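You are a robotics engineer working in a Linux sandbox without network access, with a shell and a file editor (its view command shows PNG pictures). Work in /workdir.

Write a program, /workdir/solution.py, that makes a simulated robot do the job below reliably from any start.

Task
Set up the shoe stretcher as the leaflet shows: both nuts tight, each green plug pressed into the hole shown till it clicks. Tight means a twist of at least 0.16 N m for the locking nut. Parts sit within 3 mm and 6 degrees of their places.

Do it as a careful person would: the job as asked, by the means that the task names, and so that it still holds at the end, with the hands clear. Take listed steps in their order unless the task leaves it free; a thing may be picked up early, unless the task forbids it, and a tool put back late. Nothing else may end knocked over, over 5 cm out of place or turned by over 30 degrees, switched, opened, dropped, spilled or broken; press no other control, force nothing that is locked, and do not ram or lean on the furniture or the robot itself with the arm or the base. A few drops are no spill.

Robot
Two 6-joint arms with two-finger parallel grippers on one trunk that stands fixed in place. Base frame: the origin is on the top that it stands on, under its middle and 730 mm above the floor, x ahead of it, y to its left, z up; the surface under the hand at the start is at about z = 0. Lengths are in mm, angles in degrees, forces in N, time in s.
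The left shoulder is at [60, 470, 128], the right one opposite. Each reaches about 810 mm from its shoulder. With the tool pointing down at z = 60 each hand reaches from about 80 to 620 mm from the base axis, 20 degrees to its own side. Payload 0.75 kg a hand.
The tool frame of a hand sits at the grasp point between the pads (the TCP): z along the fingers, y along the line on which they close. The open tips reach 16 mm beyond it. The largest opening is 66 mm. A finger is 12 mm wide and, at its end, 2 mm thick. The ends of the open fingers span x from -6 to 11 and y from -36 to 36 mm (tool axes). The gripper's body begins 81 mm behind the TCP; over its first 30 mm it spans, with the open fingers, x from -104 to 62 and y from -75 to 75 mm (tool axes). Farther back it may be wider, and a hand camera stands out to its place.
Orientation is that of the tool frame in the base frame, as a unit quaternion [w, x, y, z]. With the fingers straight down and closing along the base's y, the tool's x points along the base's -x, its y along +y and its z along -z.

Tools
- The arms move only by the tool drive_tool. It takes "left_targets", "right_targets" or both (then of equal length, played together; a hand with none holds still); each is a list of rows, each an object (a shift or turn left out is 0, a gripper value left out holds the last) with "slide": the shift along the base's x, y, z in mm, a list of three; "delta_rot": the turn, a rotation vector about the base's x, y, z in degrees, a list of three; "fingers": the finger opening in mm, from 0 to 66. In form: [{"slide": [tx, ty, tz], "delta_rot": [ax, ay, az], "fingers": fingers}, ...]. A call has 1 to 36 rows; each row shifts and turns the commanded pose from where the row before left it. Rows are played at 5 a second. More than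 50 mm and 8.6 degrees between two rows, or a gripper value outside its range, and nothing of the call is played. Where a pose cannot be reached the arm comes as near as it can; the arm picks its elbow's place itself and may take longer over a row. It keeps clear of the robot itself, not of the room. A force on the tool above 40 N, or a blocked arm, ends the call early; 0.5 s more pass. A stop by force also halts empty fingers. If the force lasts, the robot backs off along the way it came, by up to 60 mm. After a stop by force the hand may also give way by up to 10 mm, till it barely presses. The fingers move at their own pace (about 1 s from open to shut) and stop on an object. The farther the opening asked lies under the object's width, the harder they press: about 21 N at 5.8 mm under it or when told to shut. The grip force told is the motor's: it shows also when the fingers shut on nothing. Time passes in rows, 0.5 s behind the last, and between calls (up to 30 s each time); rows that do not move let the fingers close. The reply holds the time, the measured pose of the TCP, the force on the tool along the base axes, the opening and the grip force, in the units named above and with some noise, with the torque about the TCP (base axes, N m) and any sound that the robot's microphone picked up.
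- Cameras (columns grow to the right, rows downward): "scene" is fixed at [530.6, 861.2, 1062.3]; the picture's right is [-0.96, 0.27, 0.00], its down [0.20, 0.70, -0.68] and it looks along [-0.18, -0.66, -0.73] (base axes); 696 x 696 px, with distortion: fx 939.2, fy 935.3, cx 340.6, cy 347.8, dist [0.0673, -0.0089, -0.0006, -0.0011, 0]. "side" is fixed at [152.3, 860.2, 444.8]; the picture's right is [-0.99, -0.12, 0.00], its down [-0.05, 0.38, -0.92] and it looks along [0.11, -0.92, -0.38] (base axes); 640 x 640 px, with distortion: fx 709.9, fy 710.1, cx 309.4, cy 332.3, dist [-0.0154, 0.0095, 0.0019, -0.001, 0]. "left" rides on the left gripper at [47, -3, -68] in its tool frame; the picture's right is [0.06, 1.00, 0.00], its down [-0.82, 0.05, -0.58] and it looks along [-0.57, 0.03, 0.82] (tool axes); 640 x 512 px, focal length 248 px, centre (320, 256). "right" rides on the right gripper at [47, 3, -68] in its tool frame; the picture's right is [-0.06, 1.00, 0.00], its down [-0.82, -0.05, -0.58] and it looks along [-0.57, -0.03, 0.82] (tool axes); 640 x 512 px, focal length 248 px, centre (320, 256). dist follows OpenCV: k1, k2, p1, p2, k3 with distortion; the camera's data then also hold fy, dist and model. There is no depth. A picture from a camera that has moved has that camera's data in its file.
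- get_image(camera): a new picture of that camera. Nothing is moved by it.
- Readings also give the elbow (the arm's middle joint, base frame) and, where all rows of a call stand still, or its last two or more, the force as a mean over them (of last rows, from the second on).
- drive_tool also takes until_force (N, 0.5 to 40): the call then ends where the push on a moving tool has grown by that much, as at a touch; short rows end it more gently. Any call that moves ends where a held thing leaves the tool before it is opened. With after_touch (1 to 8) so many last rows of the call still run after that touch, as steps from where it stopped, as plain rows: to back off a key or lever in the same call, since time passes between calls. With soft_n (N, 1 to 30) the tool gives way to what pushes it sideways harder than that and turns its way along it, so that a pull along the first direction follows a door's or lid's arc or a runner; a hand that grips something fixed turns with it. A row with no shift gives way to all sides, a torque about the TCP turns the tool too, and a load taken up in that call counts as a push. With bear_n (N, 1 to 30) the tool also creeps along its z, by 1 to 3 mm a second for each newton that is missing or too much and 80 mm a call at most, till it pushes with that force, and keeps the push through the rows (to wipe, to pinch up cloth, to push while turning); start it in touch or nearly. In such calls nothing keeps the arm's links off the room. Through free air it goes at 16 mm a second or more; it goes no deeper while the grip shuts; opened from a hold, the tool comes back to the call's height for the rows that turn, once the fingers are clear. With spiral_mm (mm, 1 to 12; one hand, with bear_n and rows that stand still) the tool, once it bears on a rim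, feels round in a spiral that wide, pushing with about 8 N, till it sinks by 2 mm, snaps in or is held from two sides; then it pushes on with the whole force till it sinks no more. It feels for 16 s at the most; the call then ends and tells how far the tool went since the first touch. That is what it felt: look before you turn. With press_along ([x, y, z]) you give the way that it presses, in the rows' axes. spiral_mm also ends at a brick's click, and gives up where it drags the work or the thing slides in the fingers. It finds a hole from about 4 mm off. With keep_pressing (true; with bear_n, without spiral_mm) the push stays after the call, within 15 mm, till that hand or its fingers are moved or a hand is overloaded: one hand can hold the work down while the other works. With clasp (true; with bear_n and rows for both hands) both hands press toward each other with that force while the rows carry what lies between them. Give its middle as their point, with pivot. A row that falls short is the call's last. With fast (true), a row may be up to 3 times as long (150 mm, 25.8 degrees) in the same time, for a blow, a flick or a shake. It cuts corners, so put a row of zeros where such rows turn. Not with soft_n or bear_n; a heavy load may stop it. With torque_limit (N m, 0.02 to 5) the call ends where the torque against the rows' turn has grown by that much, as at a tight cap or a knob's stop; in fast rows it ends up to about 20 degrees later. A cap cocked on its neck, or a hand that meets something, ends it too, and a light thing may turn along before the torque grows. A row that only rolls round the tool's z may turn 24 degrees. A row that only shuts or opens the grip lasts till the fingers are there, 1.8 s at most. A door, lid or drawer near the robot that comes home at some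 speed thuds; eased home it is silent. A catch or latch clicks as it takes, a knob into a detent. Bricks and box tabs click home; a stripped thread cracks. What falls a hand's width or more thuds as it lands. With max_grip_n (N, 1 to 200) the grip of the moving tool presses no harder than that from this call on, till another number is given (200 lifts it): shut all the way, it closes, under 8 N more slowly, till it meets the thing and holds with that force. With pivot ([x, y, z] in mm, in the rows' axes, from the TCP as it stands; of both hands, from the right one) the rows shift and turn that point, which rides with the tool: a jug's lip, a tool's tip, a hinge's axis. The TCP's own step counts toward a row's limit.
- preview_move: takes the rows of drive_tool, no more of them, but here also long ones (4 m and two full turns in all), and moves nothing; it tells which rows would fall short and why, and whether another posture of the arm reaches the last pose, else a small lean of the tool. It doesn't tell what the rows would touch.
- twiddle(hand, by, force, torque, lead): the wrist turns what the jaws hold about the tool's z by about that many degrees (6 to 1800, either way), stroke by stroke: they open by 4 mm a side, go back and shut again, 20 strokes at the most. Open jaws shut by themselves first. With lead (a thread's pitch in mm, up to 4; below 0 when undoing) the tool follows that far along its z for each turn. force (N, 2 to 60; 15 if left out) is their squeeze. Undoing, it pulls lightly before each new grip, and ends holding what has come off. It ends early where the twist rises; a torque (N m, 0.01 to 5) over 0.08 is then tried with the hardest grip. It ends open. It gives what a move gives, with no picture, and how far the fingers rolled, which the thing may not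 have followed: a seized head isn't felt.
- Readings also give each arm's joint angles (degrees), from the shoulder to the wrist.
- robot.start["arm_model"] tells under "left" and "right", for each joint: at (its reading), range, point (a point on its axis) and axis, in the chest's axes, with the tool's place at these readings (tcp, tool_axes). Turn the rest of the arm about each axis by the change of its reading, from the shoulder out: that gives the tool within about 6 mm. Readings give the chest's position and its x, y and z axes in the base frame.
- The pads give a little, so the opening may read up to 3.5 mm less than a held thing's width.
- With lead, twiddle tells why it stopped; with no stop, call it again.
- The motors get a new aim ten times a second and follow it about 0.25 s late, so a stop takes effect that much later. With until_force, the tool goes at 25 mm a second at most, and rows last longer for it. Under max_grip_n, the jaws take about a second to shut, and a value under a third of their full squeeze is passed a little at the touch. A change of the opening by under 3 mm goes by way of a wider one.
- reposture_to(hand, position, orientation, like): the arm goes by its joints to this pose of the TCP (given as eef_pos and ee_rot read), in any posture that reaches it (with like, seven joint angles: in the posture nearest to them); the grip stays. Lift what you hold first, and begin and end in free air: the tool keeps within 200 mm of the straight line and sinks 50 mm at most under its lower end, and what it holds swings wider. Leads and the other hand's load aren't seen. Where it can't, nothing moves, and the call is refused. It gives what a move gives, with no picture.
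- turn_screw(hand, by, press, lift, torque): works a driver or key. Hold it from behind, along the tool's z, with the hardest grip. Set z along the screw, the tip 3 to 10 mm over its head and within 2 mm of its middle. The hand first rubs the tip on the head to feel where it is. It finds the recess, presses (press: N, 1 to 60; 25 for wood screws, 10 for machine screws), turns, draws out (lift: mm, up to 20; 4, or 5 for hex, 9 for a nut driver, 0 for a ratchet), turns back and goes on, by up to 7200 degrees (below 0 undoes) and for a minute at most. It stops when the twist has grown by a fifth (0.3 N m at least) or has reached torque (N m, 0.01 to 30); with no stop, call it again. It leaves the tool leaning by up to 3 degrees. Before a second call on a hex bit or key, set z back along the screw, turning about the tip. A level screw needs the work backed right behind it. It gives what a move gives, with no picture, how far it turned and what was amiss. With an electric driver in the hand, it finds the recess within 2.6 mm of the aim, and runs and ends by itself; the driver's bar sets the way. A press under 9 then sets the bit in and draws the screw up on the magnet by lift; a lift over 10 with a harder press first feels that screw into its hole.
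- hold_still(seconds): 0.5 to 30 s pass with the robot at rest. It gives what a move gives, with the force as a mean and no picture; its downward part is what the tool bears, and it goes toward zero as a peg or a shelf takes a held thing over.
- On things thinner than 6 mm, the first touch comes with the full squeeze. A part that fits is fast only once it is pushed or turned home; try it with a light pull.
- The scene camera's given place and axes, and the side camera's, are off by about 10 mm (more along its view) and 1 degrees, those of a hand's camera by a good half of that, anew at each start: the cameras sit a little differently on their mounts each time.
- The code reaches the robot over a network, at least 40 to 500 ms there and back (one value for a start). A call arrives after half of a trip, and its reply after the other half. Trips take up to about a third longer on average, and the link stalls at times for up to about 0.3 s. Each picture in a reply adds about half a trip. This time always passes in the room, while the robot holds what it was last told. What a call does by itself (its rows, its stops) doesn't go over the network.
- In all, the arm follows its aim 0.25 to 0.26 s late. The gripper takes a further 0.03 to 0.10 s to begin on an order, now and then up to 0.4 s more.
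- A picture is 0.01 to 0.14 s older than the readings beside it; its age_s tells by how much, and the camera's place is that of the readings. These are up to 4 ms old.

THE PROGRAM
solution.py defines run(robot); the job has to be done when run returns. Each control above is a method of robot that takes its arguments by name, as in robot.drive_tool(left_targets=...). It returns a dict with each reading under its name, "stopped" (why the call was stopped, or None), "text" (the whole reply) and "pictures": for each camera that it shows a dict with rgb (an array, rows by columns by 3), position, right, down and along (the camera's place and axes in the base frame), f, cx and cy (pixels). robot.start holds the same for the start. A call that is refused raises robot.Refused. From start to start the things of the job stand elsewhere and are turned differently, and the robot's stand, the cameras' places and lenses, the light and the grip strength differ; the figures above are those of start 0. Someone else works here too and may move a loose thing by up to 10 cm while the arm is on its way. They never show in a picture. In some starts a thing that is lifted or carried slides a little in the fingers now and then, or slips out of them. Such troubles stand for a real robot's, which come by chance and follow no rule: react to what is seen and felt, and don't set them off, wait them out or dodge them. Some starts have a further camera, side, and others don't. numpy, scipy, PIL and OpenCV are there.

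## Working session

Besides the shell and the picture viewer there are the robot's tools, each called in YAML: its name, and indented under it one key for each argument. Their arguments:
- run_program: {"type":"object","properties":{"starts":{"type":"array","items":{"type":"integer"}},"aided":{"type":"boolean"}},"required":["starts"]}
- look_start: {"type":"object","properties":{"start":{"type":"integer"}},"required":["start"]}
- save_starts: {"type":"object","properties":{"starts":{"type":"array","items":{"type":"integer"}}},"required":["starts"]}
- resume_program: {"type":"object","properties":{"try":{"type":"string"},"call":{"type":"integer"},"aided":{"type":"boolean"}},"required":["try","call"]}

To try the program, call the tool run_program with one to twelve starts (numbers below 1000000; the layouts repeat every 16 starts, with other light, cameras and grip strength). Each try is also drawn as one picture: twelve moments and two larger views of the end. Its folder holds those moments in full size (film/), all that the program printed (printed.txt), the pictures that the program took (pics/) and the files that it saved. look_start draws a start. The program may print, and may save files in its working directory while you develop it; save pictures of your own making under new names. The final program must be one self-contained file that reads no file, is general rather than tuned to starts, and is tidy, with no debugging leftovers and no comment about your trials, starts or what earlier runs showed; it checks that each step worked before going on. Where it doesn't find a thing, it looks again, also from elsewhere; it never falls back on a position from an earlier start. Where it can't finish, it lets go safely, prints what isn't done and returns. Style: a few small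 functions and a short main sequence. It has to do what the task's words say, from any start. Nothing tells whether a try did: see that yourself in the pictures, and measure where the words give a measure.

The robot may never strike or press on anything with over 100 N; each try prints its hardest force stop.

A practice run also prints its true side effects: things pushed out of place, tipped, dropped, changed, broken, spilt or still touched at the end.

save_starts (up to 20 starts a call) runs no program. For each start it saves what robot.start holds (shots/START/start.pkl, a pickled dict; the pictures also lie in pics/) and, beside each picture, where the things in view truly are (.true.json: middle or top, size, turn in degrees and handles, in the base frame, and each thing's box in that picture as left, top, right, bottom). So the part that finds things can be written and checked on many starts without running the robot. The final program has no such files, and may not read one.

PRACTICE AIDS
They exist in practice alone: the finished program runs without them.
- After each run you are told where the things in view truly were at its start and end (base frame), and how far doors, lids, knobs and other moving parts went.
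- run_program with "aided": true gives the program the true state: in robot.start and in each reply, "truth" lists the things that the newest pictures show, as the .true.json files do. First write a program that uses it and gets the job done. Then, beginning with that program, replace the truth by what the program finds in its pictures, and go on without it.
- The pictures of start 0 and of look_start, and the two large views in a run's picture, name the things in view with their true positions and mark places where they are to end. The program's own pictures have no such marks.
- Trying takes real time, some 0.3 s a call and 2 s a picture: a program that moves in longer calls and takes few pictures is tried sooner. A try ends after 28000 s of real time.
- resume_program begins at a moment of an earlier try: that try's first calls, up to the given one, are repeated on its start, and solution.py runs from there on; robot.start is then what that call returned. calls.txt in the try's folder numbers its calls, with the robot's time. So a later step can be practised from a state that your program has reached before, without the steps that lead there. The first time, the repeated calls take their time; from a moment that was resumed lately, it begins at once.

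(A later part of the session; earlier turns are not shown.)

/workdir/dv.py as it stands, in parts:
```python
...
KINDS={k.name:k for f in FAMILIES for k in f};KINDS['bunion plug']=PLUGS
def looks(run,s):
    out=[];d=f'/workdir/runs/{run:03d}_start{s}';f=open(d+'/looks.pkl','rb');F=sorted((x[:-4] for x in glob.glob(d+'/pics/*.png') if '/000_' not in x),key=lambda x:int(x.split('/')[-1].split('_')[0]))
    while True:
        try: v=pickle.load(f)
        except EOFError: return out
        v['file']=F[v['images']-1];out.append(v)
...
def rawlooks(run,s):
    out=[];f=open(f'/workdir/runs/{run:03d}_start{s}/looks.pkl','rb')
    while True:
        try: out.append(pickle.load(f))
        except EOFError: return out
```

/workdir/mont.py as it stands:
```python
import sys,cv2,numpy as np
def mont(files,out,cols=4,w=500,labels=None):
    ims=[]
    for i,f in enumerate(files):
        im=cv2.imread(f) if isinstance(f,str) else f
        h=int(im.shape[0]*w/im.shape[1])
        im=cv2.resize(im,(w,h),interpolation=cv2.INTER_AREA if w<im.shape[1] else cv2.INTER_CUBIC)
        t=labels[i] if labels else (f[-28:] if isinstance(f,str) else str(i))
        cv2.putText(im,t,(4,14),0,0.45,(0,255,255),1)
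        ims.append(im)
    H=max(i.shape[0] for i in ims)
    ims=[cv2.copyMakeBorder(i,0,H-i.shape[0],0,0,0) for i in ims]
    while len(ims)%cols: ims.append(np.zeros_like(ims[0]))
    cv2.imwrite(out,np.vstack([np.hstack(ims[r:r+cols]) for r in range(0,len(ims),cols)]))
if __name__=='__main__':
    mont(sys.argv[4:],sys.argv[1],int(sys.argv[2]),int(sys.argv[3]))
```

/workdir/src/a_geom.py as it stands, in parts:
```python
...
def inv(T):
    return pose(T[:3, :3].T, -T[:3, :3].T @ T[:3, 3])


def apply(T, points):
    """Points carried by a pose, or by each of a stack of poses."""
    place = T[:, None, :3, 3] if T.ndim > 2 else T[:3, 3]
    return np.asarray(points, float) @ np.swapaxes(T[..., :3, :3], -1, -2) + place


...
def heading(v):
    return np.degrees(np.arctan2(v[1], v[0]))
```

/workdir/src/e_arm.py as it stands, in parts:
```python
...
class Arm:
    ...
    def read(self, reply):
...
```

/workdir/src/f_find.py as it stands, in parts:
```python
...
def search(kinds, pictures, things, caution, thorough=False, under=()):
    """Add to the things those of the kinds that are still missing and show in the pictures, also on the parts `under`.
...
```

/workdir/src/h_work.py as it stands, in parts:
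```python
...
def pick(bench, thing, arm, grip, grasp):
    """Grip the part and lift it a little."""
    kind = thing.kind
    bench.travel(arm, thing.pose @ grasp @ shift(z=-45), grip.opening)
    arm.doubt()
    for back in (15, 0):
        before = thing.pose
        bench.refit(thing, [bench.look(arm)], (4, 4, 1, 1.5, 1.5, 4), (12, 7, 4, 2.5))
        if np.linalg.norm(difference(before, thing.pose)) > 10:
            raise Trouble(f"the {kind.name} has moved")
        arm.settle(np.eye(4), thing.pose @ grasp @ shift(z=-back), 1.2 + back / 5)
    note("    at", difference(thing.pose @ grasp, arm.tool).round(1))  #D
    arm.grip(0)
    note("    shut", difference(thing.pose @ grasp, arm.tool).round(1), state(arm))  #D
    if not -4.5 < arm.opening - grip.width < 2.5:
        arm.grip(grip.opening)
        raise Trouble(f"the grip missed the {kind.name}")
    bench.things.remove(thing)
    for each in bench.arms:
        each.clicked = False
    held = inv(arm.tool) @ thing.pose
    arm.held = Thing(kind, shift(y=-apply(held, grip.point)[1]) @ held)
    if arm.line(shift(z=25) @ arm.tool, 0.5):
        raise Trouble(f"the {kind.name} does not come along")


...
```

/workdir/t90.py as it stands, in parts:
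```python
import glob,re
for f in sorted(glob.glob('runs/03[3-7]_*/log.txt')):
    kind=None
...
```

run_program:
  starts: [500,501,502,503,504,505,506,507,508,509,510,511]

```text
start 500: the program ran to its end; ended at 901 s after 566 calls; force stops 0; side effects: none; picture: runs/038_start500/film.png
truly, at the start (base frame, mm): long pale toe block middle [380.0, 83.0, 38.0], turned -90.0 degrees; short pale toe block middle [390.0, 162.0, 38.0], turned -90.0 degrees; pale heel block middle [412.0, 250.0, 32.0], turned -90.0 degrees; long dark toe block middle [445.0, -282.0, 38.0], turned -86.0 degrees; short dark toe block middle [141.0, -245.0, 26.0], turned -154.0 degrees; dark heel block middle [412.0, -460.0, 32.0], turned -90.0 degrees; bunion plug middle [204.0, 145.0, 23.0], turned -4.0 degrees; bunion plug middle [144.0, 15.0, 11.0], turned -150.0 degrees; locking nut middle [248.0, 88.0, 20.0], turned 142.0 degrees; bunion plug middle [329.0, -383.0, 23.0], turned -169.0 degrees; bunion plug middle [280.0, -318.0, 23.0], turned 3.0 degrees; locking nut middle [271.0, -452.0, 20.0], turned 28.0 degrees; shoe stretcher bed middle [350.0, -105.0, 53.0], turned -90.0 degrees; cream work board middle [350.0, -105.0, 12.0], turned -90.0 degrees; shoe stretcher leaflet middle [636.0, -76.0, 133.0], turned -90.0 degrees
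truly, at the end (base frame, mm): long pale toe block middle [420.0, 114.0, 38.0], turned -86.0 degrees; short pale toe block middle [390.0, 162.0, 38.0], turned -90.0 degrees; pale heel block middle [446.0, -33.0, 60.0], turned -92.0 degrees; long dark toe block middle [444.0, -283.0, 38.0], turned -86.0 degrees; short dark toe block middle [141.0, -245.0, 26.0], turned -154.0 degrees; dark heel block middle [446.0, -178.0, 60.0], turned -90.0 degrees; bunion plug middle [204.0, 145.0, 23.0], turned -4.0 degrees; bunion plug middle [144.0, 15.0, 11.0], turned -150.0 degrees; locking nut middle [445.0, -33.0, 88.0], turned 97.0 degrees; bunion plug middle [329.0, -383.0, 23.0], turned -169.0 degrees; bunion plug middle [280.0, -318.0, 23.0], turned 3.0 degrees; locking nut middle [444.0, -177.0, 88.0], turned 41.0 degrees; shoe stretcher bed middle [349.0, -105.0, 53.0], turned -90.0 degrees
Trying again: the long pale toe block is not where it was
Trying again: the long pale toe block cannot be gripped
Trying again: the long pale toe block cannot be gripped
Trying again: the long pale toe block cannot be gripped
Trying again: the long pale toe block cannot be gripped
Trying again: the long pale toe block cannot be gripped
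Trying again: the long pale toe block cannot be gripped
Trying again: the long pale toe block cannot be gripped
Trying again: the long pale toe block cannot be gripped
Trying again: the long pale toe block cannot be gripped
Trying again: the long pale toe block cannot be gripped
Trying again: the long pale toe block cannot be gripped
Giving up: the long pale toe block cannot be fitted
Not done: long pale toe block, short pale toe block, long dark toe block, short dark toe block, plug, plug, plug, plug

start 501: the program ran to its end; ended at 1691 s after 1218 calls; force stops 0; side effects: none; picture: runs/038_start501/film.png
truly, at the start (base frame, mm): long pale toe block middle [380.0, 133.0, 38.0], turned -90.0 degrees; short pale toe block middle [390.0, 212.0, 38.0], turned -90.0 degrees; pale heel block middle [412.0, 300.0, 32.0], turned -90.0 degrees; long dark toe block middle [380.0, -243.0, 38.0], turned -90.0 degrees; short dark toe block middle [390.0, -322.0, 38.0], turned -90.0 degrees; dark heel block middle [412.0, -410.0, 32.0], turned -90.0 degrees; bunion plug middle [156.0, 190.0, 11.0], turned -156.0 degrees; bunion plug middle [474.0, 348.0, 27.0], turned 129.0 degrees; locking nut middle [226.0, 136.0, 20.0], turned -28.0 degrees; bunion plug middle [429.0, -527.0, 11.0], turned -52.0 degrees; bunion plug middle [152.0, -214.0, 11.0], turned 166.0 degrees; locking nut middle [184.0, -335.0, 12.0], turned -142.0 degrees; shoe stretcher bed middle [350.0, -55.0, 53.0], turned -90.0 degrees; cream work board middle [350.0, -55.0, 12.0], turned -90.0 degrees; shoe stretcher leaflet middle [634.0, -46.0, 133.0], turned -92.0 degrees
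truly, at the end (base frame, mm): long pale toe block middle [290.0, -11.0, 66.0], turned -90.0 degrees; short pale toe block middle [300.0, 44.0, 66.0], turned -90.0 degrees; pale heel block middle [447.0, 16.0, 60.0], turned -89.0 degrees; long dark toe block middle [290.0, -100.0, 66.0], turned -90.0 degrees; short dark toe block middle [300.0, -155.0, 66.0], turned -90.0 degrees; dark heel block middle [447.0, -127.0, 60.0], turned -90.0 degrees; bunion plug middle [275.0, 41.0, 73.0], turned -110.0 degrees; bunion plug middle [317.0, -9.0, 84.0], turned 145.0 degrees; locking nut middle [445.0, 16.0, 88.0], turned 161.0 degrees; bunion plug middle [317.0, -153.0, 82.0], turned 140.0 degrees; bunion plug middle [275.0, -103.0, 76.0], turned 178.0 degrees; locking nut middle [445.0, -128.0, 88.0], turned 96.0 degrees
Trying again: the pale heel block is not where it was
Trying again: the plug is not where it was
The shoe stretcher is set up.

start 502: the program ran to its end; ended at 1657 s after 1201 calls; force stops 0; side effects: none; picture: runs/038_start502/film.png
truly, at the start (base frame, mm): long pale toe block middle [380.0, 183.0, 38.0], turned -90.0 degrees; short pale toe block middle [390.0, 262.0, 38.0], turned -90.0 degrees; pale heel block middle [412.0, 350.0, 32.0], turned -90.0 degrees; long dark toe block middle [380.0, -193.0, 38.0], turned -90.0 degrees; short dark toe block middle [455.0, -277.0, 38.0], turned 97.0 degrees; dark heel block middle [412.0, -360.0, 32.0], turned -90.0 degrees; bunion plug middle [178.0, 32.0, 11.0], turned 83.0 degrees; bunion plug middle [164.0, 239.0, 11.0], turned 101.0 degrees; locking nut middle [163.0, 191.0, 8.0], turned 140.0 degrees; bunion plug middle [446.0, -442.0, 11.0], turned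 -114.0 degrees; bunion plug middle [240.0, -246.0, 26.0], turned 170.0 degrees; locking nut middle [488.0, -382.0, 20.0], turned -71.0 degrees; shoe stretcher bed middle [350.0, -5.0, 53.0], turned -90.0 degrees; cream work board middle [350.0, -5.0, 12.0], turned -90.0 degrees; shoe stretcher leaflet middle [633.0, -2.0, 133.0], turned -91.0 degrees
truly, at the end (base frame, mm): long pale toe block middle [289.0, 39.0, 66.0], turned -90.0 degrees; short pale toe block middle [300.0, 94.0, 66.0], turned -90.0 degrees; pale heel block middle [446.0, 67.0, 60.0], turned -90.0 degrees; long dark toe block middle [289.0, -50.0, 66.0], turned -90.0 degrees; short dark toe block middle [299.0, -105.0, 66.0], turned -90.0 degrees; dark heel block middle [446.0, -77.0, 60.0], turned -90.0 degrees; bunion plug middle [316.0, 41.0, 84.0], turned 100.0 degrees; bunion plug middle [275.0, 91.0, 73.0], turned 48.0 degrees; locking nut middle [444.0, 66.0, 88.0], turned -80.0 degrees; bunion plug middle [316.0, -102.0, 82.0], turned 171.0 degrees; bunion plug middle [274.0, -52.0, 76.0], turned 110.0 degrees; locking nut middle [444.0, -78.0, 88.0], turned 174.0 degrees
Trying again: the plug is not where it was
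The shoe stretcher is set up.

start 503: the program ran to its end; ended at 1587 s after 929 calls; force stops 0; side effects: none; picture: runs/038_start503/film.png
truly, at the start (base frame, mm): long pale toe block middle [380.0, 133.0, 38.0], turned -90.0 degrees; short pale toe block middle [490.0, 209.0, 38.0], turned -112.0 degrees; pale heel block middle [412.0, 300.0, 32.0], turned -90.0 degrees; long dark toe block middle [380.0, -243.0, 38.0], turned -90.0 degrees; short dark toe block middle [390.0, -322.0, 38.0], turned -90.0 degrees; dark heel block middle [412.0, -410.0, 32.0], turned -90.0 degrees; bunion plug middle [152.0, 143.0, 11.0], turned -172.0 degrees; bunion plug middle [157.0, 91.0, 11.0], turned 8.0 degrees; locking nut middle [183.0, 187.0, 10.0], turned 100.0 degrees; bunion plug middle [159.0, -146.0, 11.0], turned 52.0 degrees; bunion plug middle [152.0, -230.0, 11.0], turned -59.0 degrees; locking nut middle [149.0, -345.0, 8.0], turned 155.0 degrees; shoe stretcher bed middle [350.0, -55.0, 53.0], turned -90.0 degrees; cream work board middle [350.0, -55.0, 12.0], turned -90.0 degrees; shoe stretcher leaflet middle [630.0, -55.0, 133.0], turned -90.0 degrees
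truly, at the end (base frame, mm): long pale toe block middle [290.0, -10.0, 66.0], turned -90.0 degrees; short pale toe block middle [300.0, 45.0, 66.0], turned -90.0 degrees; pale heel block middle [446.0, 18.0, 60.0], turned -89.0 degrees; long dark toe block middle [290.0, -98.0, 66.0], turned -90.0 degrees; short dark toe block middle [300.0, -153.0, 66.0], turned -90.0 degrees; dark heel block middle [447.0, -125.0, 60.0], turned -90.0 degrees; bunion plug middle [275.0, 42.0, 73.0], turned -127.0 degrees; bunion plug middle [317.0, -7.0, 84.0], turned -23.0 degrees; locking nut middle [445.0, 18.0, 88.0], turned -141.0 degrees; bunion plug middle [275.0, -101.0, 76.0], turned -37.0 degrees; bunion plug middle [317.0, -151.0, 82.0], turned -119.0 degrees; locking nut middle [445.0, -126.0, 88.0], turned 37.0 degrees
The shoe stretcher is set up.

start 504: the program ran to its end; ended at 1632 s after 1009 calls; force stops 0; side effects: none; picture: runs/038_start504/film.png
truly, at the start (base frame, mm): long pale toe block middle [380.0, 133.0, 38.0], turned -90.0 degrees; short pale toe block middle [146.0, 40.0, 26.0], turned -9.0 degrees; pale heel block middle [412.0, 300.0, 32.0], turned -90.0 degrees; long dark toe block middle [380.0, -243.0, 38.0], turned -90.0 degrees; short dark toe block middle [390.0, -322.0, 38.0], turned -90.0 degrees; dark heel block middle [412.0, -410.0, 32.0], turned -90.0 degrees; bunion plug middle [155.0, -47.0, 11.0], turned 82.0 degrees; bunion plug middle [494.0, 318.0, 23.0], turned 136.0 degrees; locking nut middle [481.0, 245.0, 20.0], turned -44.0 degrees; bunion plug middle [161.0, -172.0, 11.0], turned -145.0 degrees; bunion plug middle [293.0, -501.0, 11.0], turned -76.0 degrees; locking nut middle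 [234.0, -246.0, 20.0], turned -52.0 degrees; shoe stretcher bed middle [350.0, -55.0, 53.0], turned -90.0 degrees; cream work board middle [350.0, -55.0, 12.0], turned -90.0 degrees; shoe stretcher leaflet middle [638.0, -28.0, 133.0], turned -91.0 degrees
truly, at the end (base frame, mm): long pale toe block middle [291.0, -10.0, 66.0], turned -90.0 degrees; short pale toe block middle [301.0, 44.0, 66.0], turned -90.0 degrees; pale heel block middle [447.0, 16.0, 60.0], turned -89.0 degrees; long dark toe block middle [291.0, -99.0, 66.0], turned -90.0 degrees; short dark toe block middle [301.0, -154.0, 66.0], turned -90.0 degrees; dark heel block middle [447.0, -127.0, 60.0], turned -90.0 degrees; bunion plug middle [318.0, -8.0, 84.0], turned 7.0 degrees; bunion plug middle [276.0, 41.0, 73.0], turned 118.0 degrees; locking nut middle [445.0, 17.0, 88.0], turned 157.0 degrees; bunion plug middle [276.0, -102.0, 76.0], turned 125.0 degrees; bunion plug middle [318.0, -152.0, 82.0], turned -135.0 degrees; locking nut middle [445.0, -127.0, 88.0], turned -149.0 degrees
Trying again: the pale heel block is not where it was
The shoe stretcher is set up.

start 505: the program ran to its end; ended at 1333 s after 1017 calls; force stops 0; side effects: none; picture: runs/038_start505/film.png
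truly, at the start (base frame, mm): long pale toe block middle [399.0, 194.0, 38.0], turned 93.0 degrees; short pale toe block middle [390.0, 262.0, 38.0], turned -90.0 degrees; pale heel block middle [412.0, 350.0, 32.0], turned -90.0 degrees; long dark toe block middle [380.0, -193.0, 38.0], turned -90.0 degrees; short dark toe block middle [390.0, -272.0, 38.0], turned -90.0 degrees; dark heel block middle [412.0, -360.0, 32.0], turned -90.0 degrees; bunion plug middle [164.0, 231.0, 11.0], turned 177.0 degrees; bunion plug middle [471.0, 367.0, 23.0], turned 142.0 degrees; locking nut middle [310.0, 350.0, 20.0], turned -90.0 degrees; bunion plug middle [174.0, -52.0, 11.0], turned 172.0 degrees; bunion plug middle [294.0, -505.0, 10.0], turned 28.0 degrees; locking nut middle [258.0, -382.0, 20.0], turned 17.0 degrees; shoe stretcher bed middle [350.0, -5.0, 53.0], turned -90.0 degrees; cream work board middle [350.0, -5.0, 12.0], turned -90.0 degrees; shoe stretcher leaflet middle [617.0, -25.0, 133.0], turned -90.0 degrees
truly, at the end (base frame, mm): long pale toe block middle [290.0, 40.0, 66.0], turned -90.0 degrees; short pale toe block middle [300.0, 94.0, 66.0], turned -90.0 degrees; pale heel block middle [447.0, 67.0, 60.0], turned -90.0 degrees; long dark toe block middle [290.0, -49.0, 66.0], turned -91.0 degrees; short dark toe block middle [300.0, -104.0, 66.0], turned -90.0 degrees; dark heel block middle [446.0, -77.0, 60.0], turned -90.0 degrees; bunion plug middle [317.0, 42.0, 84.0], turned -110.0 degrees; bunion plug middle [275.0, 92.0, 73.0], turned 142.0 degrees; locking nut middle [444.0, 67.0, 88.0], turned -145.0 degrees; bunion plug middle [275.0, -51.0, 76.0], turned -127.0 degrees; bunion plug middle [317.0, -101.0, 82.0], turned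 74.0 degrees; locking nut middle [444.0, -77.0, 88.0], turned -19.0 degrees
The shoe stretcher is set up.

start 506: the program ran to its end; ended at 1362 s after 1042 calls; force stops 0; side effects: none; picture: runs/038_start506/film.png
truly, at the start (base frame, mm): long pale toe block middle [380.0, 133.0, 38.0], turned -90.0 degrees; short pale toe block middle [390.0, 212.0, 38.0], turned -90.0 degrees; pale heel block middle [412.0, 300.0, 32.0], turned -90.0 degrees; long dark toe block middle [244.0, -235.0, 38.0], turned 83.0 degrees; short dark toe block middle [390.0, -322.0, 38.0], turned -90.0 degrees; dark heel block middle [412.0, -410.0, 32.0], turned -90.0 degrees; bunion plug middle [153.0, 189.0, 11.0], turned -23.0 degrees; bunion plug middle [163.0, -39.0, 11.0], turned 92.0 degrees; locking nut middle [310.0, 300.0, 20.0], turned -90.0 degrees; bunion plug middle [169.0, -75.0, 11.0], turned -158.0 degrees; bunion plug middle [279.0, -418.0, 23.0], turned -115.0 degrees; locking nut middle [489.0, -269.0, 20.0], turned 56.0 degrees; shoe stretcher bed middle [350.0, -55.0, 53.0], turned -90.0 degrees; cream work board middle [350.0, -55.0, 12.0], turned -90.0 degrees; shoe stretcher leaflet middle [630.0, -55.0, 133.0], turned -90.0 degrees
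truly, at the end (base frame, mm): long pale toe block middle [291.0, -10.0, 66.0], turned -90.0 degrees; short pale toe block middle [301.0, 44.0, 66.0], turned -90.0 degrees; pale heel block middle [447.0, 17.0, 60.0], turned -90.0 degrees; long dark toe block middle [291.0, -99.0, 66.0], turned -90.0 degrees; short dark toe block middle [301.0, -154.0, 66.0], turned -90.0 degrees; dark heel block middle [447.0, -127.0, 60.0], turned -90.0 degrees; bunion plug middle [276.0, 42.0, 73.0], turned 22.0 degrees; bunion plug middle [318.0, -8.0, 84.0], turned 46.0 degrees; locking nut middle [445.0, 17.0, 88.0], turned 35.0 degrees; bunion plug middle [276.0, -101.0, 76.0], turned 144.0 degrees; bunion plug middle [318.0, -151.0, 82.0], turned -98.0 degrees; locking nut middle [445.0, -127.0, 88.0], turned -20.0 degrees
Trying again: the short pale toe block is not where it was
Trying again: the long dark toe block does not come along
The shoe stretcher is set up.

start 507: the program ran to its end; ended at 1640 s after 1082 calls; force stops 0; side effects: none; picture: runs/038_start507/film.png
truly, at the start (base frame, mm): long pale toe block middle [380.0, 133.0, 38.0], turned -90.0 degrees; short pale toe block middle [154.0, -75.0, 26.0], turned -16.0 degrees; pale heel block middle [412.0, 300.0, 32.0], turned -90.0 degrees; long dark toe block middle [380.0, -243.0, 38.0], turned -90.0 degrees; short dark toe block middle [390.0, -322.0, 38.0], turned -90.0 degrees; dark heel block middle [412.0, -410.0, 32.0], turned -90.0 degrees; bunion plug middle [148.0, 116.0, 11.0], turned -89.0 degrees; bunion plug middle [258.0, 149.0, 23.0], turned 119.0 degrees; locking nut middle [155.0, 47.0, 8.0], turned -3.0 degrees; bunion plug middle [243.0, -423.0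, 23.0], turned 20.0 degrees; bunion plug middle [129.0, -289.0, 9.0], turned -128.0 degrees; locking nut middle [333.0, -376.0, 20.0], turned 92.0 degrees; shoe stretcher bed middle [350.0, -55.0, 53.0], turned -90.0 degrees; cream work board middle [350.0, -55.0, 12.0], turned -90.0 degrees; shoe stretcher leaflet middle [638.0, -47.0, 133.0], turned -91.0 degrees
truly, at the end (base frame, mm): long pale toe block middle [290.0, -10.0, 66.0], turned -90.0 degrees; short pale toe block middle [300.0, 45.0, 66.0], turned -90.0 degrees; pale heel block middle [447.0, 18.0, 60.0], turned -90.0 degrees; long dark toe block middle [291.0, -98.0, 66.0], turned -90.0 degrees; short dark toe block middle [301.0, -154.0, 66.0], turned -90.0 degrees; dark heel block middle [448.0, -126.0, 60.0], turned -90.0 degrees; bunion plug middle [317.0, -7.0, 84.0], turned -135.0 degrees; bunion plug middle [275.0, 42.0, 73.0], turned 149.0 degrees; locking nut middle [445.0, 18.0, 88.0], turned 58.0 degrees; bunion plug middle [318.0, -151.0, 82.0], turned 23.0 degrees; bunion plug middle [276.0, -101.0, 76.0], turned -50.0 degrees; locking nut middle [445.0, -126.0, 88.0], turned 37.0 degrees
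The shoe stretcher is set up.

start 508: the program ran to its end; ended at 1454 s after 1104 calls; force stops 0; side effects: none; picture: runs/038_start508/film.png
truly, at the start (base frame, mm): long pale toe block middle [380.0, 133.0, 38.0], turned -90.0 degrees; short pale toe block middle [390.0, 212.0, 38.0], turned -90.0 degrees; pale heel block middle [412.0, 300.0, 32.0], turned -90.0 degrees; long dark toe block middle [380.0, -243.0, 38.0], turned -90.0 degrees; short dark toe block middle [501.0, -346.0, 38.0], turned 9.0 degrees; dark heel block middle [412.0, -410.0, 32.0], turned -90.0 degrees; bunion plug middle [245.0, 113.0, 23.0], turned 14.0 degrees; bunion plug middle [164.0, 176.0, 11.0], turned 95.0 degrees; locking nut middle [177.0, 129.0, 14.0], turned 87.0 degrees; bunion plug middle [427.0, -494.0, 11.0], turned -121.0 degrees; bunion plug middle [245.0, -392.0, 23.0], turned 56.0 degrees; locking nut middle [341.0, -443.0, 20.0], turned -118.0 degrees; shoe stretcher bed middle [350.0, -55.0, 53.0], turned -90.0 degrees; cream work board middle [350.0, -55.0, 12.0], turned -90.0 degrees; shoe stretcher leaflet middle [625.0, -49.0, 133.0], turned -90.0 degrees
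truly, at the end (base frame, mm): long pale toe block middle [289.0, -11.0, 66.0], turned -90.0 degrees; short pale toe block middle [300.0, 44.0, 66.0], turned -90.0 degrees; pale heel block middle [446.0, 17.0, 60.0], turned -89.0 degrees; long dark toe block middle [290.0, -99.0, 66.0], turned -90.0 degrees; short dark toe block middle [300.0, -155.0, 66.0], turned -90.0 degrees; dark heel block middle [447.0, -127.0, 60.0], turned -90.0 degrees; bunion plug middle [316.0, -8.0, 84.0], turned 76.0 degrees; bunion plug middle [275.0, 41.0, 73.0], turned 110.0 degrees; locking nut middle [445.0, 17.0, 88.0], turned -76.0 degrees; bunion plug middle [317.0, -152.0, 82.0], turned -180.0 degrees; bunion plug middle [275.0, -102.0, 76.0], turned 146.0 degrees; locking nut middle [445.0, -127.0, 88.0], turned -146.0 degrees
Trying again: the locking nut is not where it was
The shoe stretcher is set up.

start 509: the program ran to its end; ended at 1323 s after 1033 calls; force stops 0; side effects: none; picture: runs/038_start509/film.png
truly, at the start (base frame, mm): long pale toe block middle [380.0, 83.0, 38.0], turned -90.0 degrees; short pale toe block middle [390.0, 162.0, 38.0], turned -90.0 degrees; pale heel block middle [412.0, 250.0, 32.0], turned -90.0 degrees; long dark toe block middle [413.0, -290.0, 38.0], turned -96.0 degrees; short dark toe block middle [390.0, -372.0, 38.0], turned -90.0 degrees; dark heel block middle [412.0, -460.0, 32.0], turned -90.0 degrees; bunion plug middle [206.0, 57.0, 23.0], turned 13.0 degrees; bunion plug middle [157.0, 145.0, 11.0], turned -14.0 degrees; locking nut middle [310.0, 250.0, 20.0], turned -90.0 degrees; bunion plug middle [287.0, -538.0, 11.0], turned -40.0 degrees; bunion plug middle [157.0, -183.0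, 11.0], turned 23.0 degrees; locking nut middle [207.0, -475.0, 20.0], turned 149.0 degrees; shoe stretcher bed middle [350.0, -105.0, 53.0], turned -90.0 degrees; cream work board middle [350.0, -105.0, 12.0], turned -90.0 degrees; shoe stretcher leaflet middle [632.0, -81.0, 133.0], turned -91.0 degrees; door lever middle [771.0, 712.0, 291.0], turned to -0.0 degrees (shut 0.0, open 40.0)
truly, at the end (base frame, mm): long pale toe block middle [290.0, -61.0, 66.0], turned -90.0 degrees; short pale toe block middle [301.0, -5.0, 66.0], turned -90.0 degrees; pale heel block middle [448.0, -33.0, 60.0], turned -90.0 degrees; long dark toe block middle [290.0, -149.0, 66.0], turned -90.0 degrees; short dark toe block middle [301.0, -204.0, 66.0], turned -90.0 degrees; dark heel block middle [448.0, -177.0, 60.0], turned -90.0 degrees; bunion plug middle [317.0, -58.0, 84.0], turned -27.0 degrees; bunion plug middle [276.0, -7.0, 73.0], turned 45.0 degrees; locking nut middle [445.0, -33.0, 88.0], turned 154.0 degrees; bunion plug middle [318.0, -201.0, 82.0], turned -100.0 degrees; bunion plug middle [275.0, -152.0, 76.0], turned 23.0 degrees; locking nut middle [445.0, -177.0, 88.0], turned -89.0 degrees; shoe stretcher bed middle [350.0, -105.0, 53.0], turned -90.0 degrees; cream work board middle [350.0, -105.0, 12.0], turned -90.0 degrees
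truly, parts that move: door lever turns from 0 (shut) to 40 (open) degrees: -0 at the start, -0 to -0 on the way, -0 at the end
Trying again: the locking nut is not where it was
The shoe stretcher is set up.

start 510: the program ran to its end; ended at 1911 s after 1324 calls; force stops 0; side effects: none; picture: runs/038_start510/film.png
truly, at the start (base frame, mm): long pale toe block middle [136.0, -4.0, 26.0], turned -144.0 degrees; short pale toe block middle [390.0, 212.0, 38.0], turned -90.0 degrees; pale heel block middle [412.0, 300.0, 32.0], turned -90.0 degrees; long dark toe block middle [380.0, -243.0, 38.0], turned -90.0 degrees; short dark toe block middle [390.0, -322.0, 38.0], turned -90.0 degrees; dark heel block middle [412.0, -410.0, 32.0], turned -90.0 degrees; bunion plug middle [496.0, 225.0, 23.0], turned 149.0 degrees; bunion plug middle [152.0, -106.0, 11.0], turned -122.0 degrees; locking nut middle [154.0, 107.0, 8.0], turned 132.0 degrees; bunion plug middle [278.0, -418.0, 23.0], turned 1.0 degrees; bunion plug middle [230.0, -412.0, 23.0], turned 35.0 degrees; locking nut middle [260.0, -253.0, 20.0], turned 114.0 degrees; shoe stretcher bed middle [350.0, -55.0, 53.0], turned -90.0 degrees; cream work board middle [350.0, -55.0, 12.0], turned -90.0 degrees; shoe stretcher leaflet middle [633.0, -85.0, 133.0], turned -90.0 degrees
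truly, at the end (base frame, mm): long pale toe block middle [291.0, -10.0, 66.0], turned -90.0 degrees; short pale toe block middle [301.0, 45.0, 66.0], turned -90.0 degrees; pale heel block middle [447.0, 17.0, 60.0], turned -90.0 degrees; long dark toe block middle [291.0, -99.0, 66.0], turned -90.0 degrees; short dark toe block middle [301.0, -154.0, 66.0], turned -90.0 degrees; dark heel block middle [448.0, -126.0, 60.0], turned -90.0 degrees; bunion plug middle [276.0, 42.0, 73.0], turned 142.0 degrees; bunion plug middle [318.0, -8.0, 84.0], turned -168.0 degrees; locking nut middle [445.0, 17.0, 88.0], turned -83.0 degrees; bunion plug middle [276.0, -101.0, 76.0], turned -65.0 degrees; bunion plug middle [318.0, -151.0, 82.0], turned -100.0 degrees; locking nut middle [445.0, -127.0, 88.0], turned 36.0 degrees
Trying again: the plug is not where it was
Trying again: the plug cannot be gripped
Trying again: the plug cannot be gripped
Trying again: the plug cannot be gripped
Trying again: the plug cannot be gripped
Trying again: the plug cannot be gripped
Trying again: the plug cannot be gripped
Trying again: the plug cannot be gripped
Trying again: the plug cannot be gripped
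The shoe stretcher is set up.

start 511: the program ran to its end; ended at 1469 s after 1066 calls; force stops 0; side effects: none; picture: runs/038_start511/film.png
truly, at the start (base frame, mm): long pale toe block middle [380.0, 183.0, 38.0], turned -90.0 degrees; short pale toe block middle [390.0, 262.0, 38.0], turned -90.0 degrees; pale heel block middle [412.0, 350.0, 32.0], turned -90.0 degrees; long dark toe block middle [380.0, -193.0, 38.0], turned -90.0 degrees; short dark toe block middle [175.0, -336.0, 33.0], turned -157.0 degrees; dark heel block middle [412.0, -360.0, 32.0], turned -90.0 degrees; bunion plug middle [181.0, 225.0, 11.0], turned 21.0 degrees; bunion plug middle [451.0, 456.0, 11.0], turned -121.0 degrees; locking nut middle [245.0, 165.0, 20.0], turned -103.0 degrees; bunion plug middle [184.0, -27.0, 11.0], turned 100.0 degrees; bunion plug middle [272.0, -234.0, 23.0], turned 0.0 degrees; locking nut middle [454.0, -446.0, 8.0], turned 66.0 degrees; shoe stretcher bed middle [350.0, -5.0, 53.0], turned -90.0 degrees; cream work board middle [350.0, -5.0, 12.0], turned -90.0 degrees; shoe stretcher leaflet middle [633.0, -13.0, 133.0], turned -91.0 degrees
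truly, at the end (base frame, mm): long pale toe block middle [289.0, 39.0, 66.0], turned -90.0 degrees; short pale toe block middle [300.0, 94.0, 66.0], turned -90.0 degrees; pale heel block middle [447.0, 67.0, 60.0], turned -90.0 degrees; long dark toe block middle [289.0, -49.0, 66.0], turned -90.0 degrees; short dark toe block middle [299.0, -104.0, 66.0], turned -90.0 degrees; dark heel block middle [447.0, -77.0, 60.0], turned -90.0 degrees; bunion plug middle [275.0, 92.0, 73.0], turned 171.0 degrees; bunion plug middle [316.0, 42.0, 84.0], turned 11.0 degrees; locking nut middle [445.0, 67.0, 88.0], turned -144.0 degrees; bunion plug middle [274.0, -52.0, 76.0], turned 100.0 degrees; bunion plug middle [316.0, -101.0, 82.0], turned 14.0 degrees; locking nut middle [444.0, -77.0, 88.0], turned 36.0 degrees
The shoe stretcher is set up.
```

View /workdir/runs/038_start500/film.png

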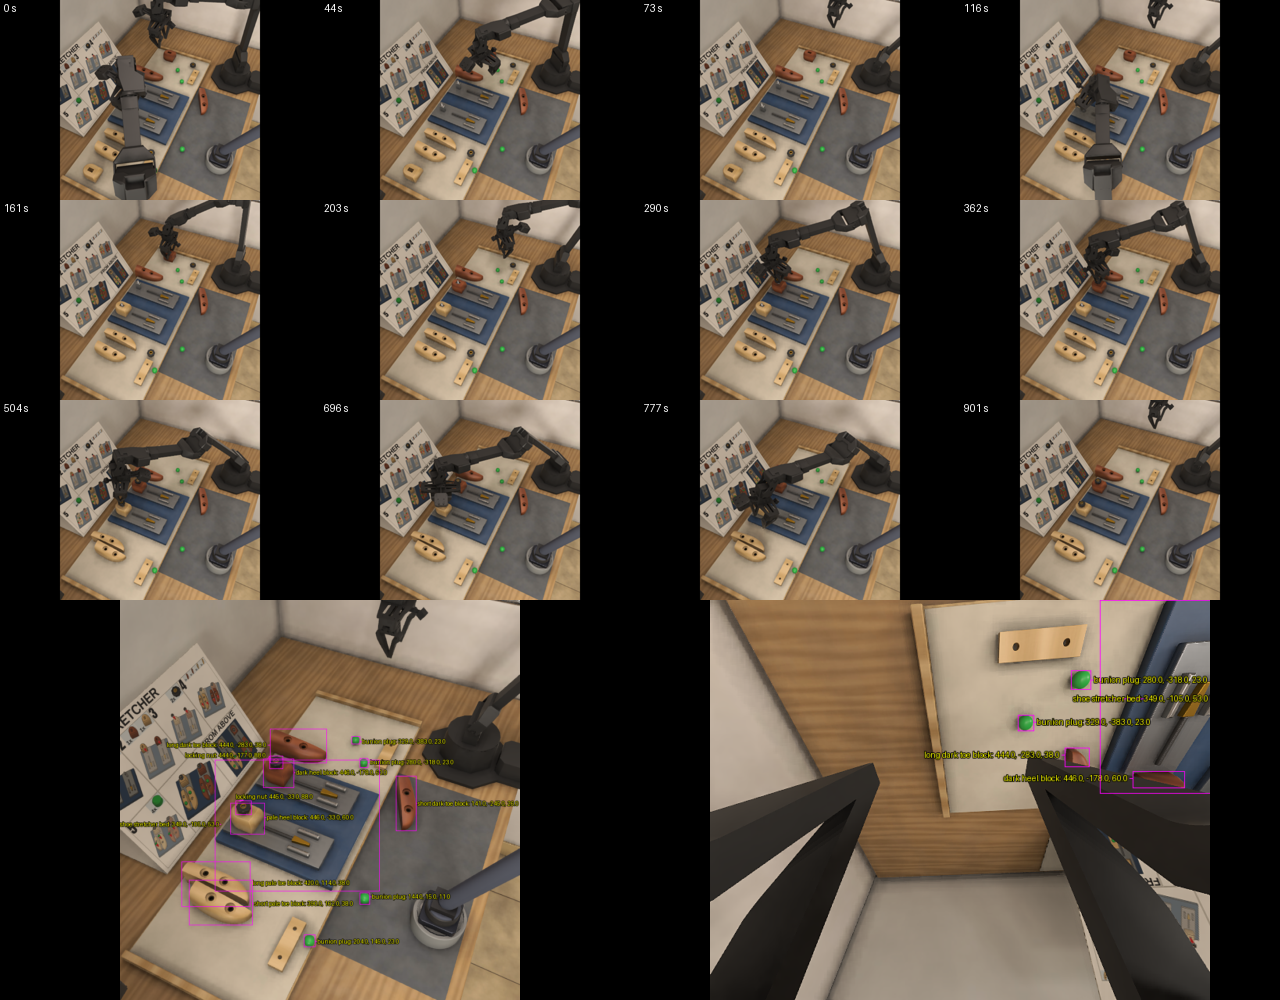

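```bash
cd /workdir; ls runs/038_start500/pics | grep png | tail -5; ls runs/038_start510/ ; head -5 runs/038_start510/calls.txt; grep -c get_image runs/038_start510/calls.txt; python3 mont.py tmp/a.png 2 640 $(ls runs/038_start500/pics/*.png | tail -2)
```

```text
600_right.png
606_left.png
608_left.png
611_left.png
613_left.png
calls.txt
film
film.png
pics
printed.txt
solution.py
1 0.8 s reposture_to
2 1.7 s reposture_to
3 3.1 s drive_tool
4 7.2 s drive_tool
5 8.0 s drive_tool
226
```

View /workdir/tmp/a.png

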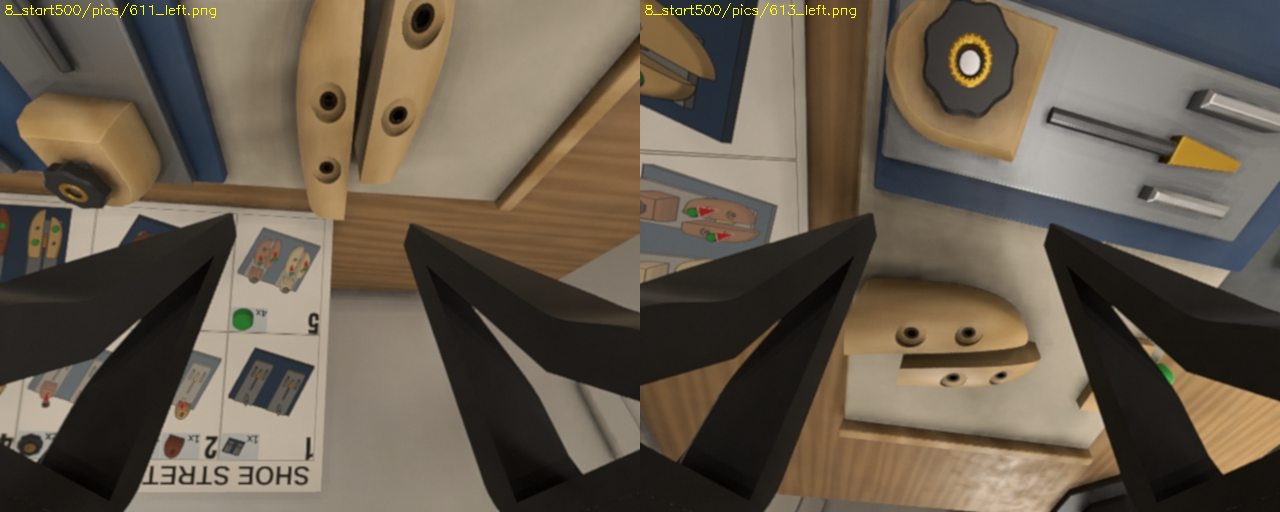

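```bash
cd /workdir && python3 mont.py tmp/a.png 10 190 $(ls runs/038_start510/pics/*.png | sort -t/ -k4 -n | tail -130 | awk 'NR%2==0' | head -60)
```

```text
(no output)
```

View /workdir/tmp/a.png

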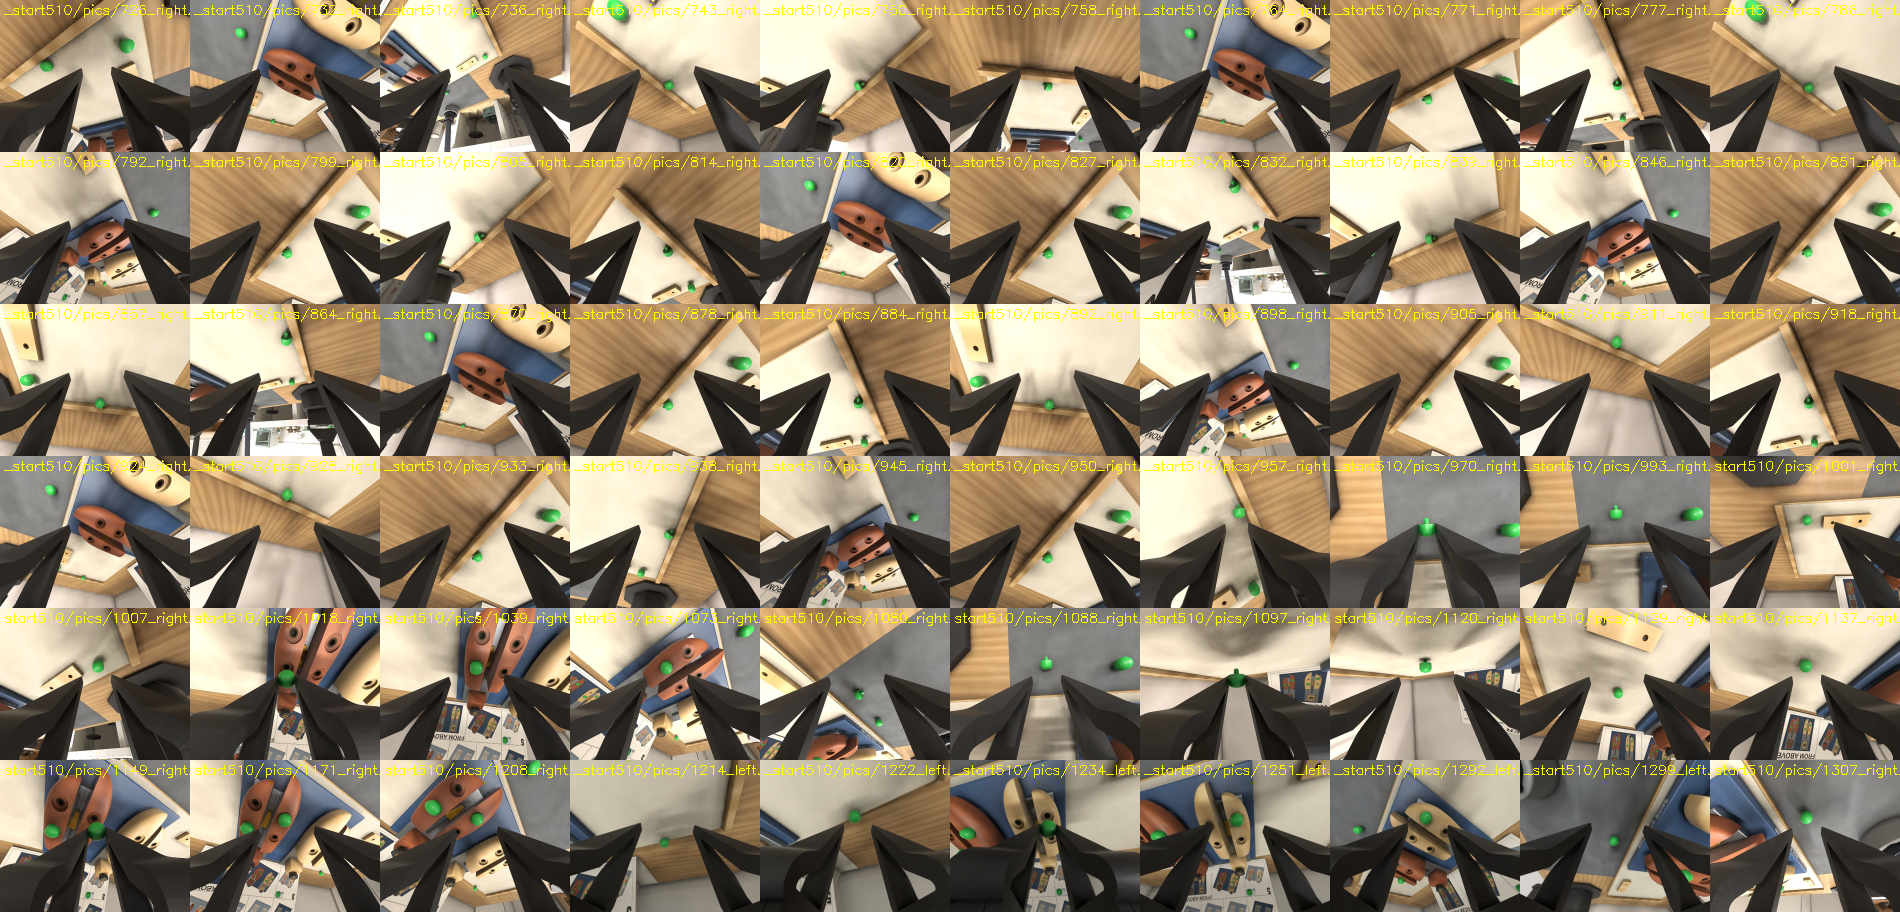

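```bash
cd /workdir && cat > t93.py <<'EOF'
# displacements of loose things as the truth shows them
from dv import *
done=set()
for d in sorted(glob.glob('runs/0*_start*')):
    run,s=int(d[5:8]),int(d.split('start')[1])
    if not os.path.exists(d+'/looks.pkl') or s in done or run<20: continue
    try: L=rawlooks(run,s)
    except Exception: continue
    if len(L)<100: continue
    done.add(s)
    from lay import things as layout
    T0=[t for t in layout(s%16) if t['name'] in KINDS]
    log=open(d+'/log.txt').read().split('\n');out=[]
    import re
    for i,l in enumerate(log):
        if 'is not where it was' in l or 'has moved' in l:
            m=re.search(r'#(\d+) (.*) sup ([\d.]+) at \[(.*?)\]',log[i-1])
            if not m: continue
            n,name=int(m.group(1)),m.group(2);old=np.array(m.group(4).split(),float)
            prev=[x for x in log[:i-1] if not x.startswith('      look')][-3:]
            if any('peck' in x or 'down' in x or 'pressed' in x for x in prev): continue
            bed=[v for v in L if v['n']==n][0]['bed']
            t0=min([t for t in T0 if name in t['name']],key=lambda t:np.linalg.norm(apply(inv(bed),t['centre'])-old))
            C=[t for v in L if n<=v['n']<n+4 for t in v['truth'] or [] if name in t['name'] and all(np.linalg.norm(np.subtract(t['centre'],u['centre']))>4 for u in T0) and t['centre'][2]<55]
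            if not C: continue
            t=min(C,key=lambda t:np.linalg.norm(np.subtract(t['centre'],t0['centre'])));dd=np.subtract(t['centre'],t0['centre'])
            print(run,s,name,apply(inv(bed),t0['centre']).round(),'->',apply(inv(bed),t['centre']).round(),'d %.0f dir %.0f'%(np.linalg.norm(dd[:2]),heading(dd)),'yaw %d'%((t['yaw']-t0['yaw']+180)%360-180),'tilt',t0['tilt'],t['tilt'])
print(len(done))
EOF
python3 t93.py
```

```text
21 51 long pale toe block [ 30. 187.  38.] -> [ -4. 256.  38.] d 77 dir 116 yaw 5 tilt 0 0
21 52 long dark toe block [  95. -177.   38.] -> [  37. -193.   38.] d 60 dir -165 yaw 0 tilt 0 0
21 53 plug [  79. -474.   11.] -> [124. 370.  23.] d 845 dir 87 yaw -74 tilt 180 180
21 53 plug [  79. -474.   11.] -> [124. 370.  23.] d 845 dir 87 yaw -74 tilt 180 180
23 49 locking nut [ -71. -390.   20.] -> [   0. -351.   20.] d 81 dir 29 yaw 17 tilt 0 0
23 57 locking nut [-40. 355.  20.] -> [  9. 338.  20.] d 52 dir -19 yaw -12 tilt 0 0
23 58 pale heel block [ 62. 355.  32.] -> [ 83. 376.  32.] d 30 dir 45 yaw -2 tilt 0 0
24 60 pale heel block [ 62. 355.  32.] -> [-23. 357.  32.] d 85 dir 179 yaw 0 tilt 0 0
24 68 pale heel block [ 62. 355.  32.] -> [ 91. 353.  38.] d 29 dir -4 yaw -145 tilt 0 98
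24 68 pale heel block [ 62. 355.  32.] -> [-229.  310.   32.] d 294 dir -171 yaw 119 tilt 0 99
24 68 pale heel block [ 62. 355.  32.] -> [-229.  310.   32.] d 294 dir -171 yaw 119 tilt 0 99
26 74 plug [ -71. -363.   23.] -> [ -99. -352.   25.] d 30 dir 159 yaw 7 tilt 0 112
26 75 plug [-106. -368.   23.] -> [ -56. -309.   23.] d 77 dir 50 yaw -115 tilt 0 180
26 76 dark heel block [  62. -355.   32.] -> [  72. -297.   32.] d 59 dir 80 yaw -7 tilt 0 0
26 77 short dark toe block [  41. -267.   38.] -> [  79. -308.   38.] d 56 dir -47 yaw -3 tilt 0 0
26 79 dark heel block [  62. -355.   32.] -> [   4. -303.   32.] d 78 dir 138 yaw 11 tilt 0 0
26 80 plug [  65. -188.   23.] -> [  61. -277.   23.] d 89 dir -93 yaw -151 tilt 0 180
27 84 locking nut [-102.  193.   20.] -> [-118.  167.   20.] d 31 dir -122 yaw 1 tilt 0 0
27 85 long dark toe block [  30. -189.   38.] -> [  20. -168.   30.] d 23 dir 115 yaw -40 tilt 0 92
27 88 plug [ -56. -447.   11.] -> [ -53. -472.   11.] d 25 dir -83 yaw 10 tilt 0 63
27 89 locking nut [-40. 355.  20.] -> [-104.  364.   20.] d 65 dir 172 yaw -25 tilt 0 0
27 90 locking nut [ 139. -214.   20.] -> [  77. -173.   20.] d 74 dir 147 yaw -7 tilt 0 0
27 91 plug [-91. 202.  23.] -> [ -6. 211.  24.] d 85 dir 6 yaw -37 tilt 0 126
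27 92 locking nut [  -9. -388.   20.] -> [  22. -326.   20.] d 69 dir 63 yaw -8 tilt 0 0
27 93 locking nut [-143. -370.   20.] -> [ -65. -351.   20.] d 80 dir 14 yaw -9 tilt 0 0
27 95 locking nut [-104.  171.   20.] -> [-77. 183.  20.] d 30 dir 24 yaw -6 tilt 0 0
28 101 plug [-198. -159.   11.] -> [-227.  -92.    9.] d 73 dir 113 yaw 7 tilt 0 45
28 101 plug [124. 402.  27.] -> [124. 370.  23.] d 32 dir -90 yaw 92 tilt 2 180
28 103 pale heel block [ 62. 355.  32.] -> [118. 357.  32.] d 56 dir 2 yaw -4 tilt 0 0
28 107 long dark toe block [  31. -188.   38.] -> [  53. -209.   38.] d 30 dir -44 yaw -3 tilt 0 0
28 111 long pale toe block [ 30. 188.  38.] -> [-20. 191.  38.] d 50 dir 177 yaw 1 tilt 0 0
28 119 dark heel block [  62. -355.   32.] -> [   7. -333.   32.] d 59 dir 158 yaw 7 tilt 0 0
36 122 dark heel block [  62. -355.   32.] -> [  -2. -333.   32.] d 68 dir 161 yaw -3 tilt 0 0
36 128 short dark toe block [  41. -267.   38.] -> [  -6. -237.   38.] d 56 dir 147 yaw 3 tilt 0 0
36 129 locking nut [-91. 186.  20.] -> [-51. 249.  20.] d 75 dir 58 yaw 2 tilt 0 0
36 129 locking nut [-91. 186.  20.] -> [52. 43. 54.] d 202 dir -45 yaw 172 tilt 0 90
36 133 plug [124. 402.  27.] -> [124. 370.  23.] d 32 dir -90 yaw 105 tilt 2 180
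68
```

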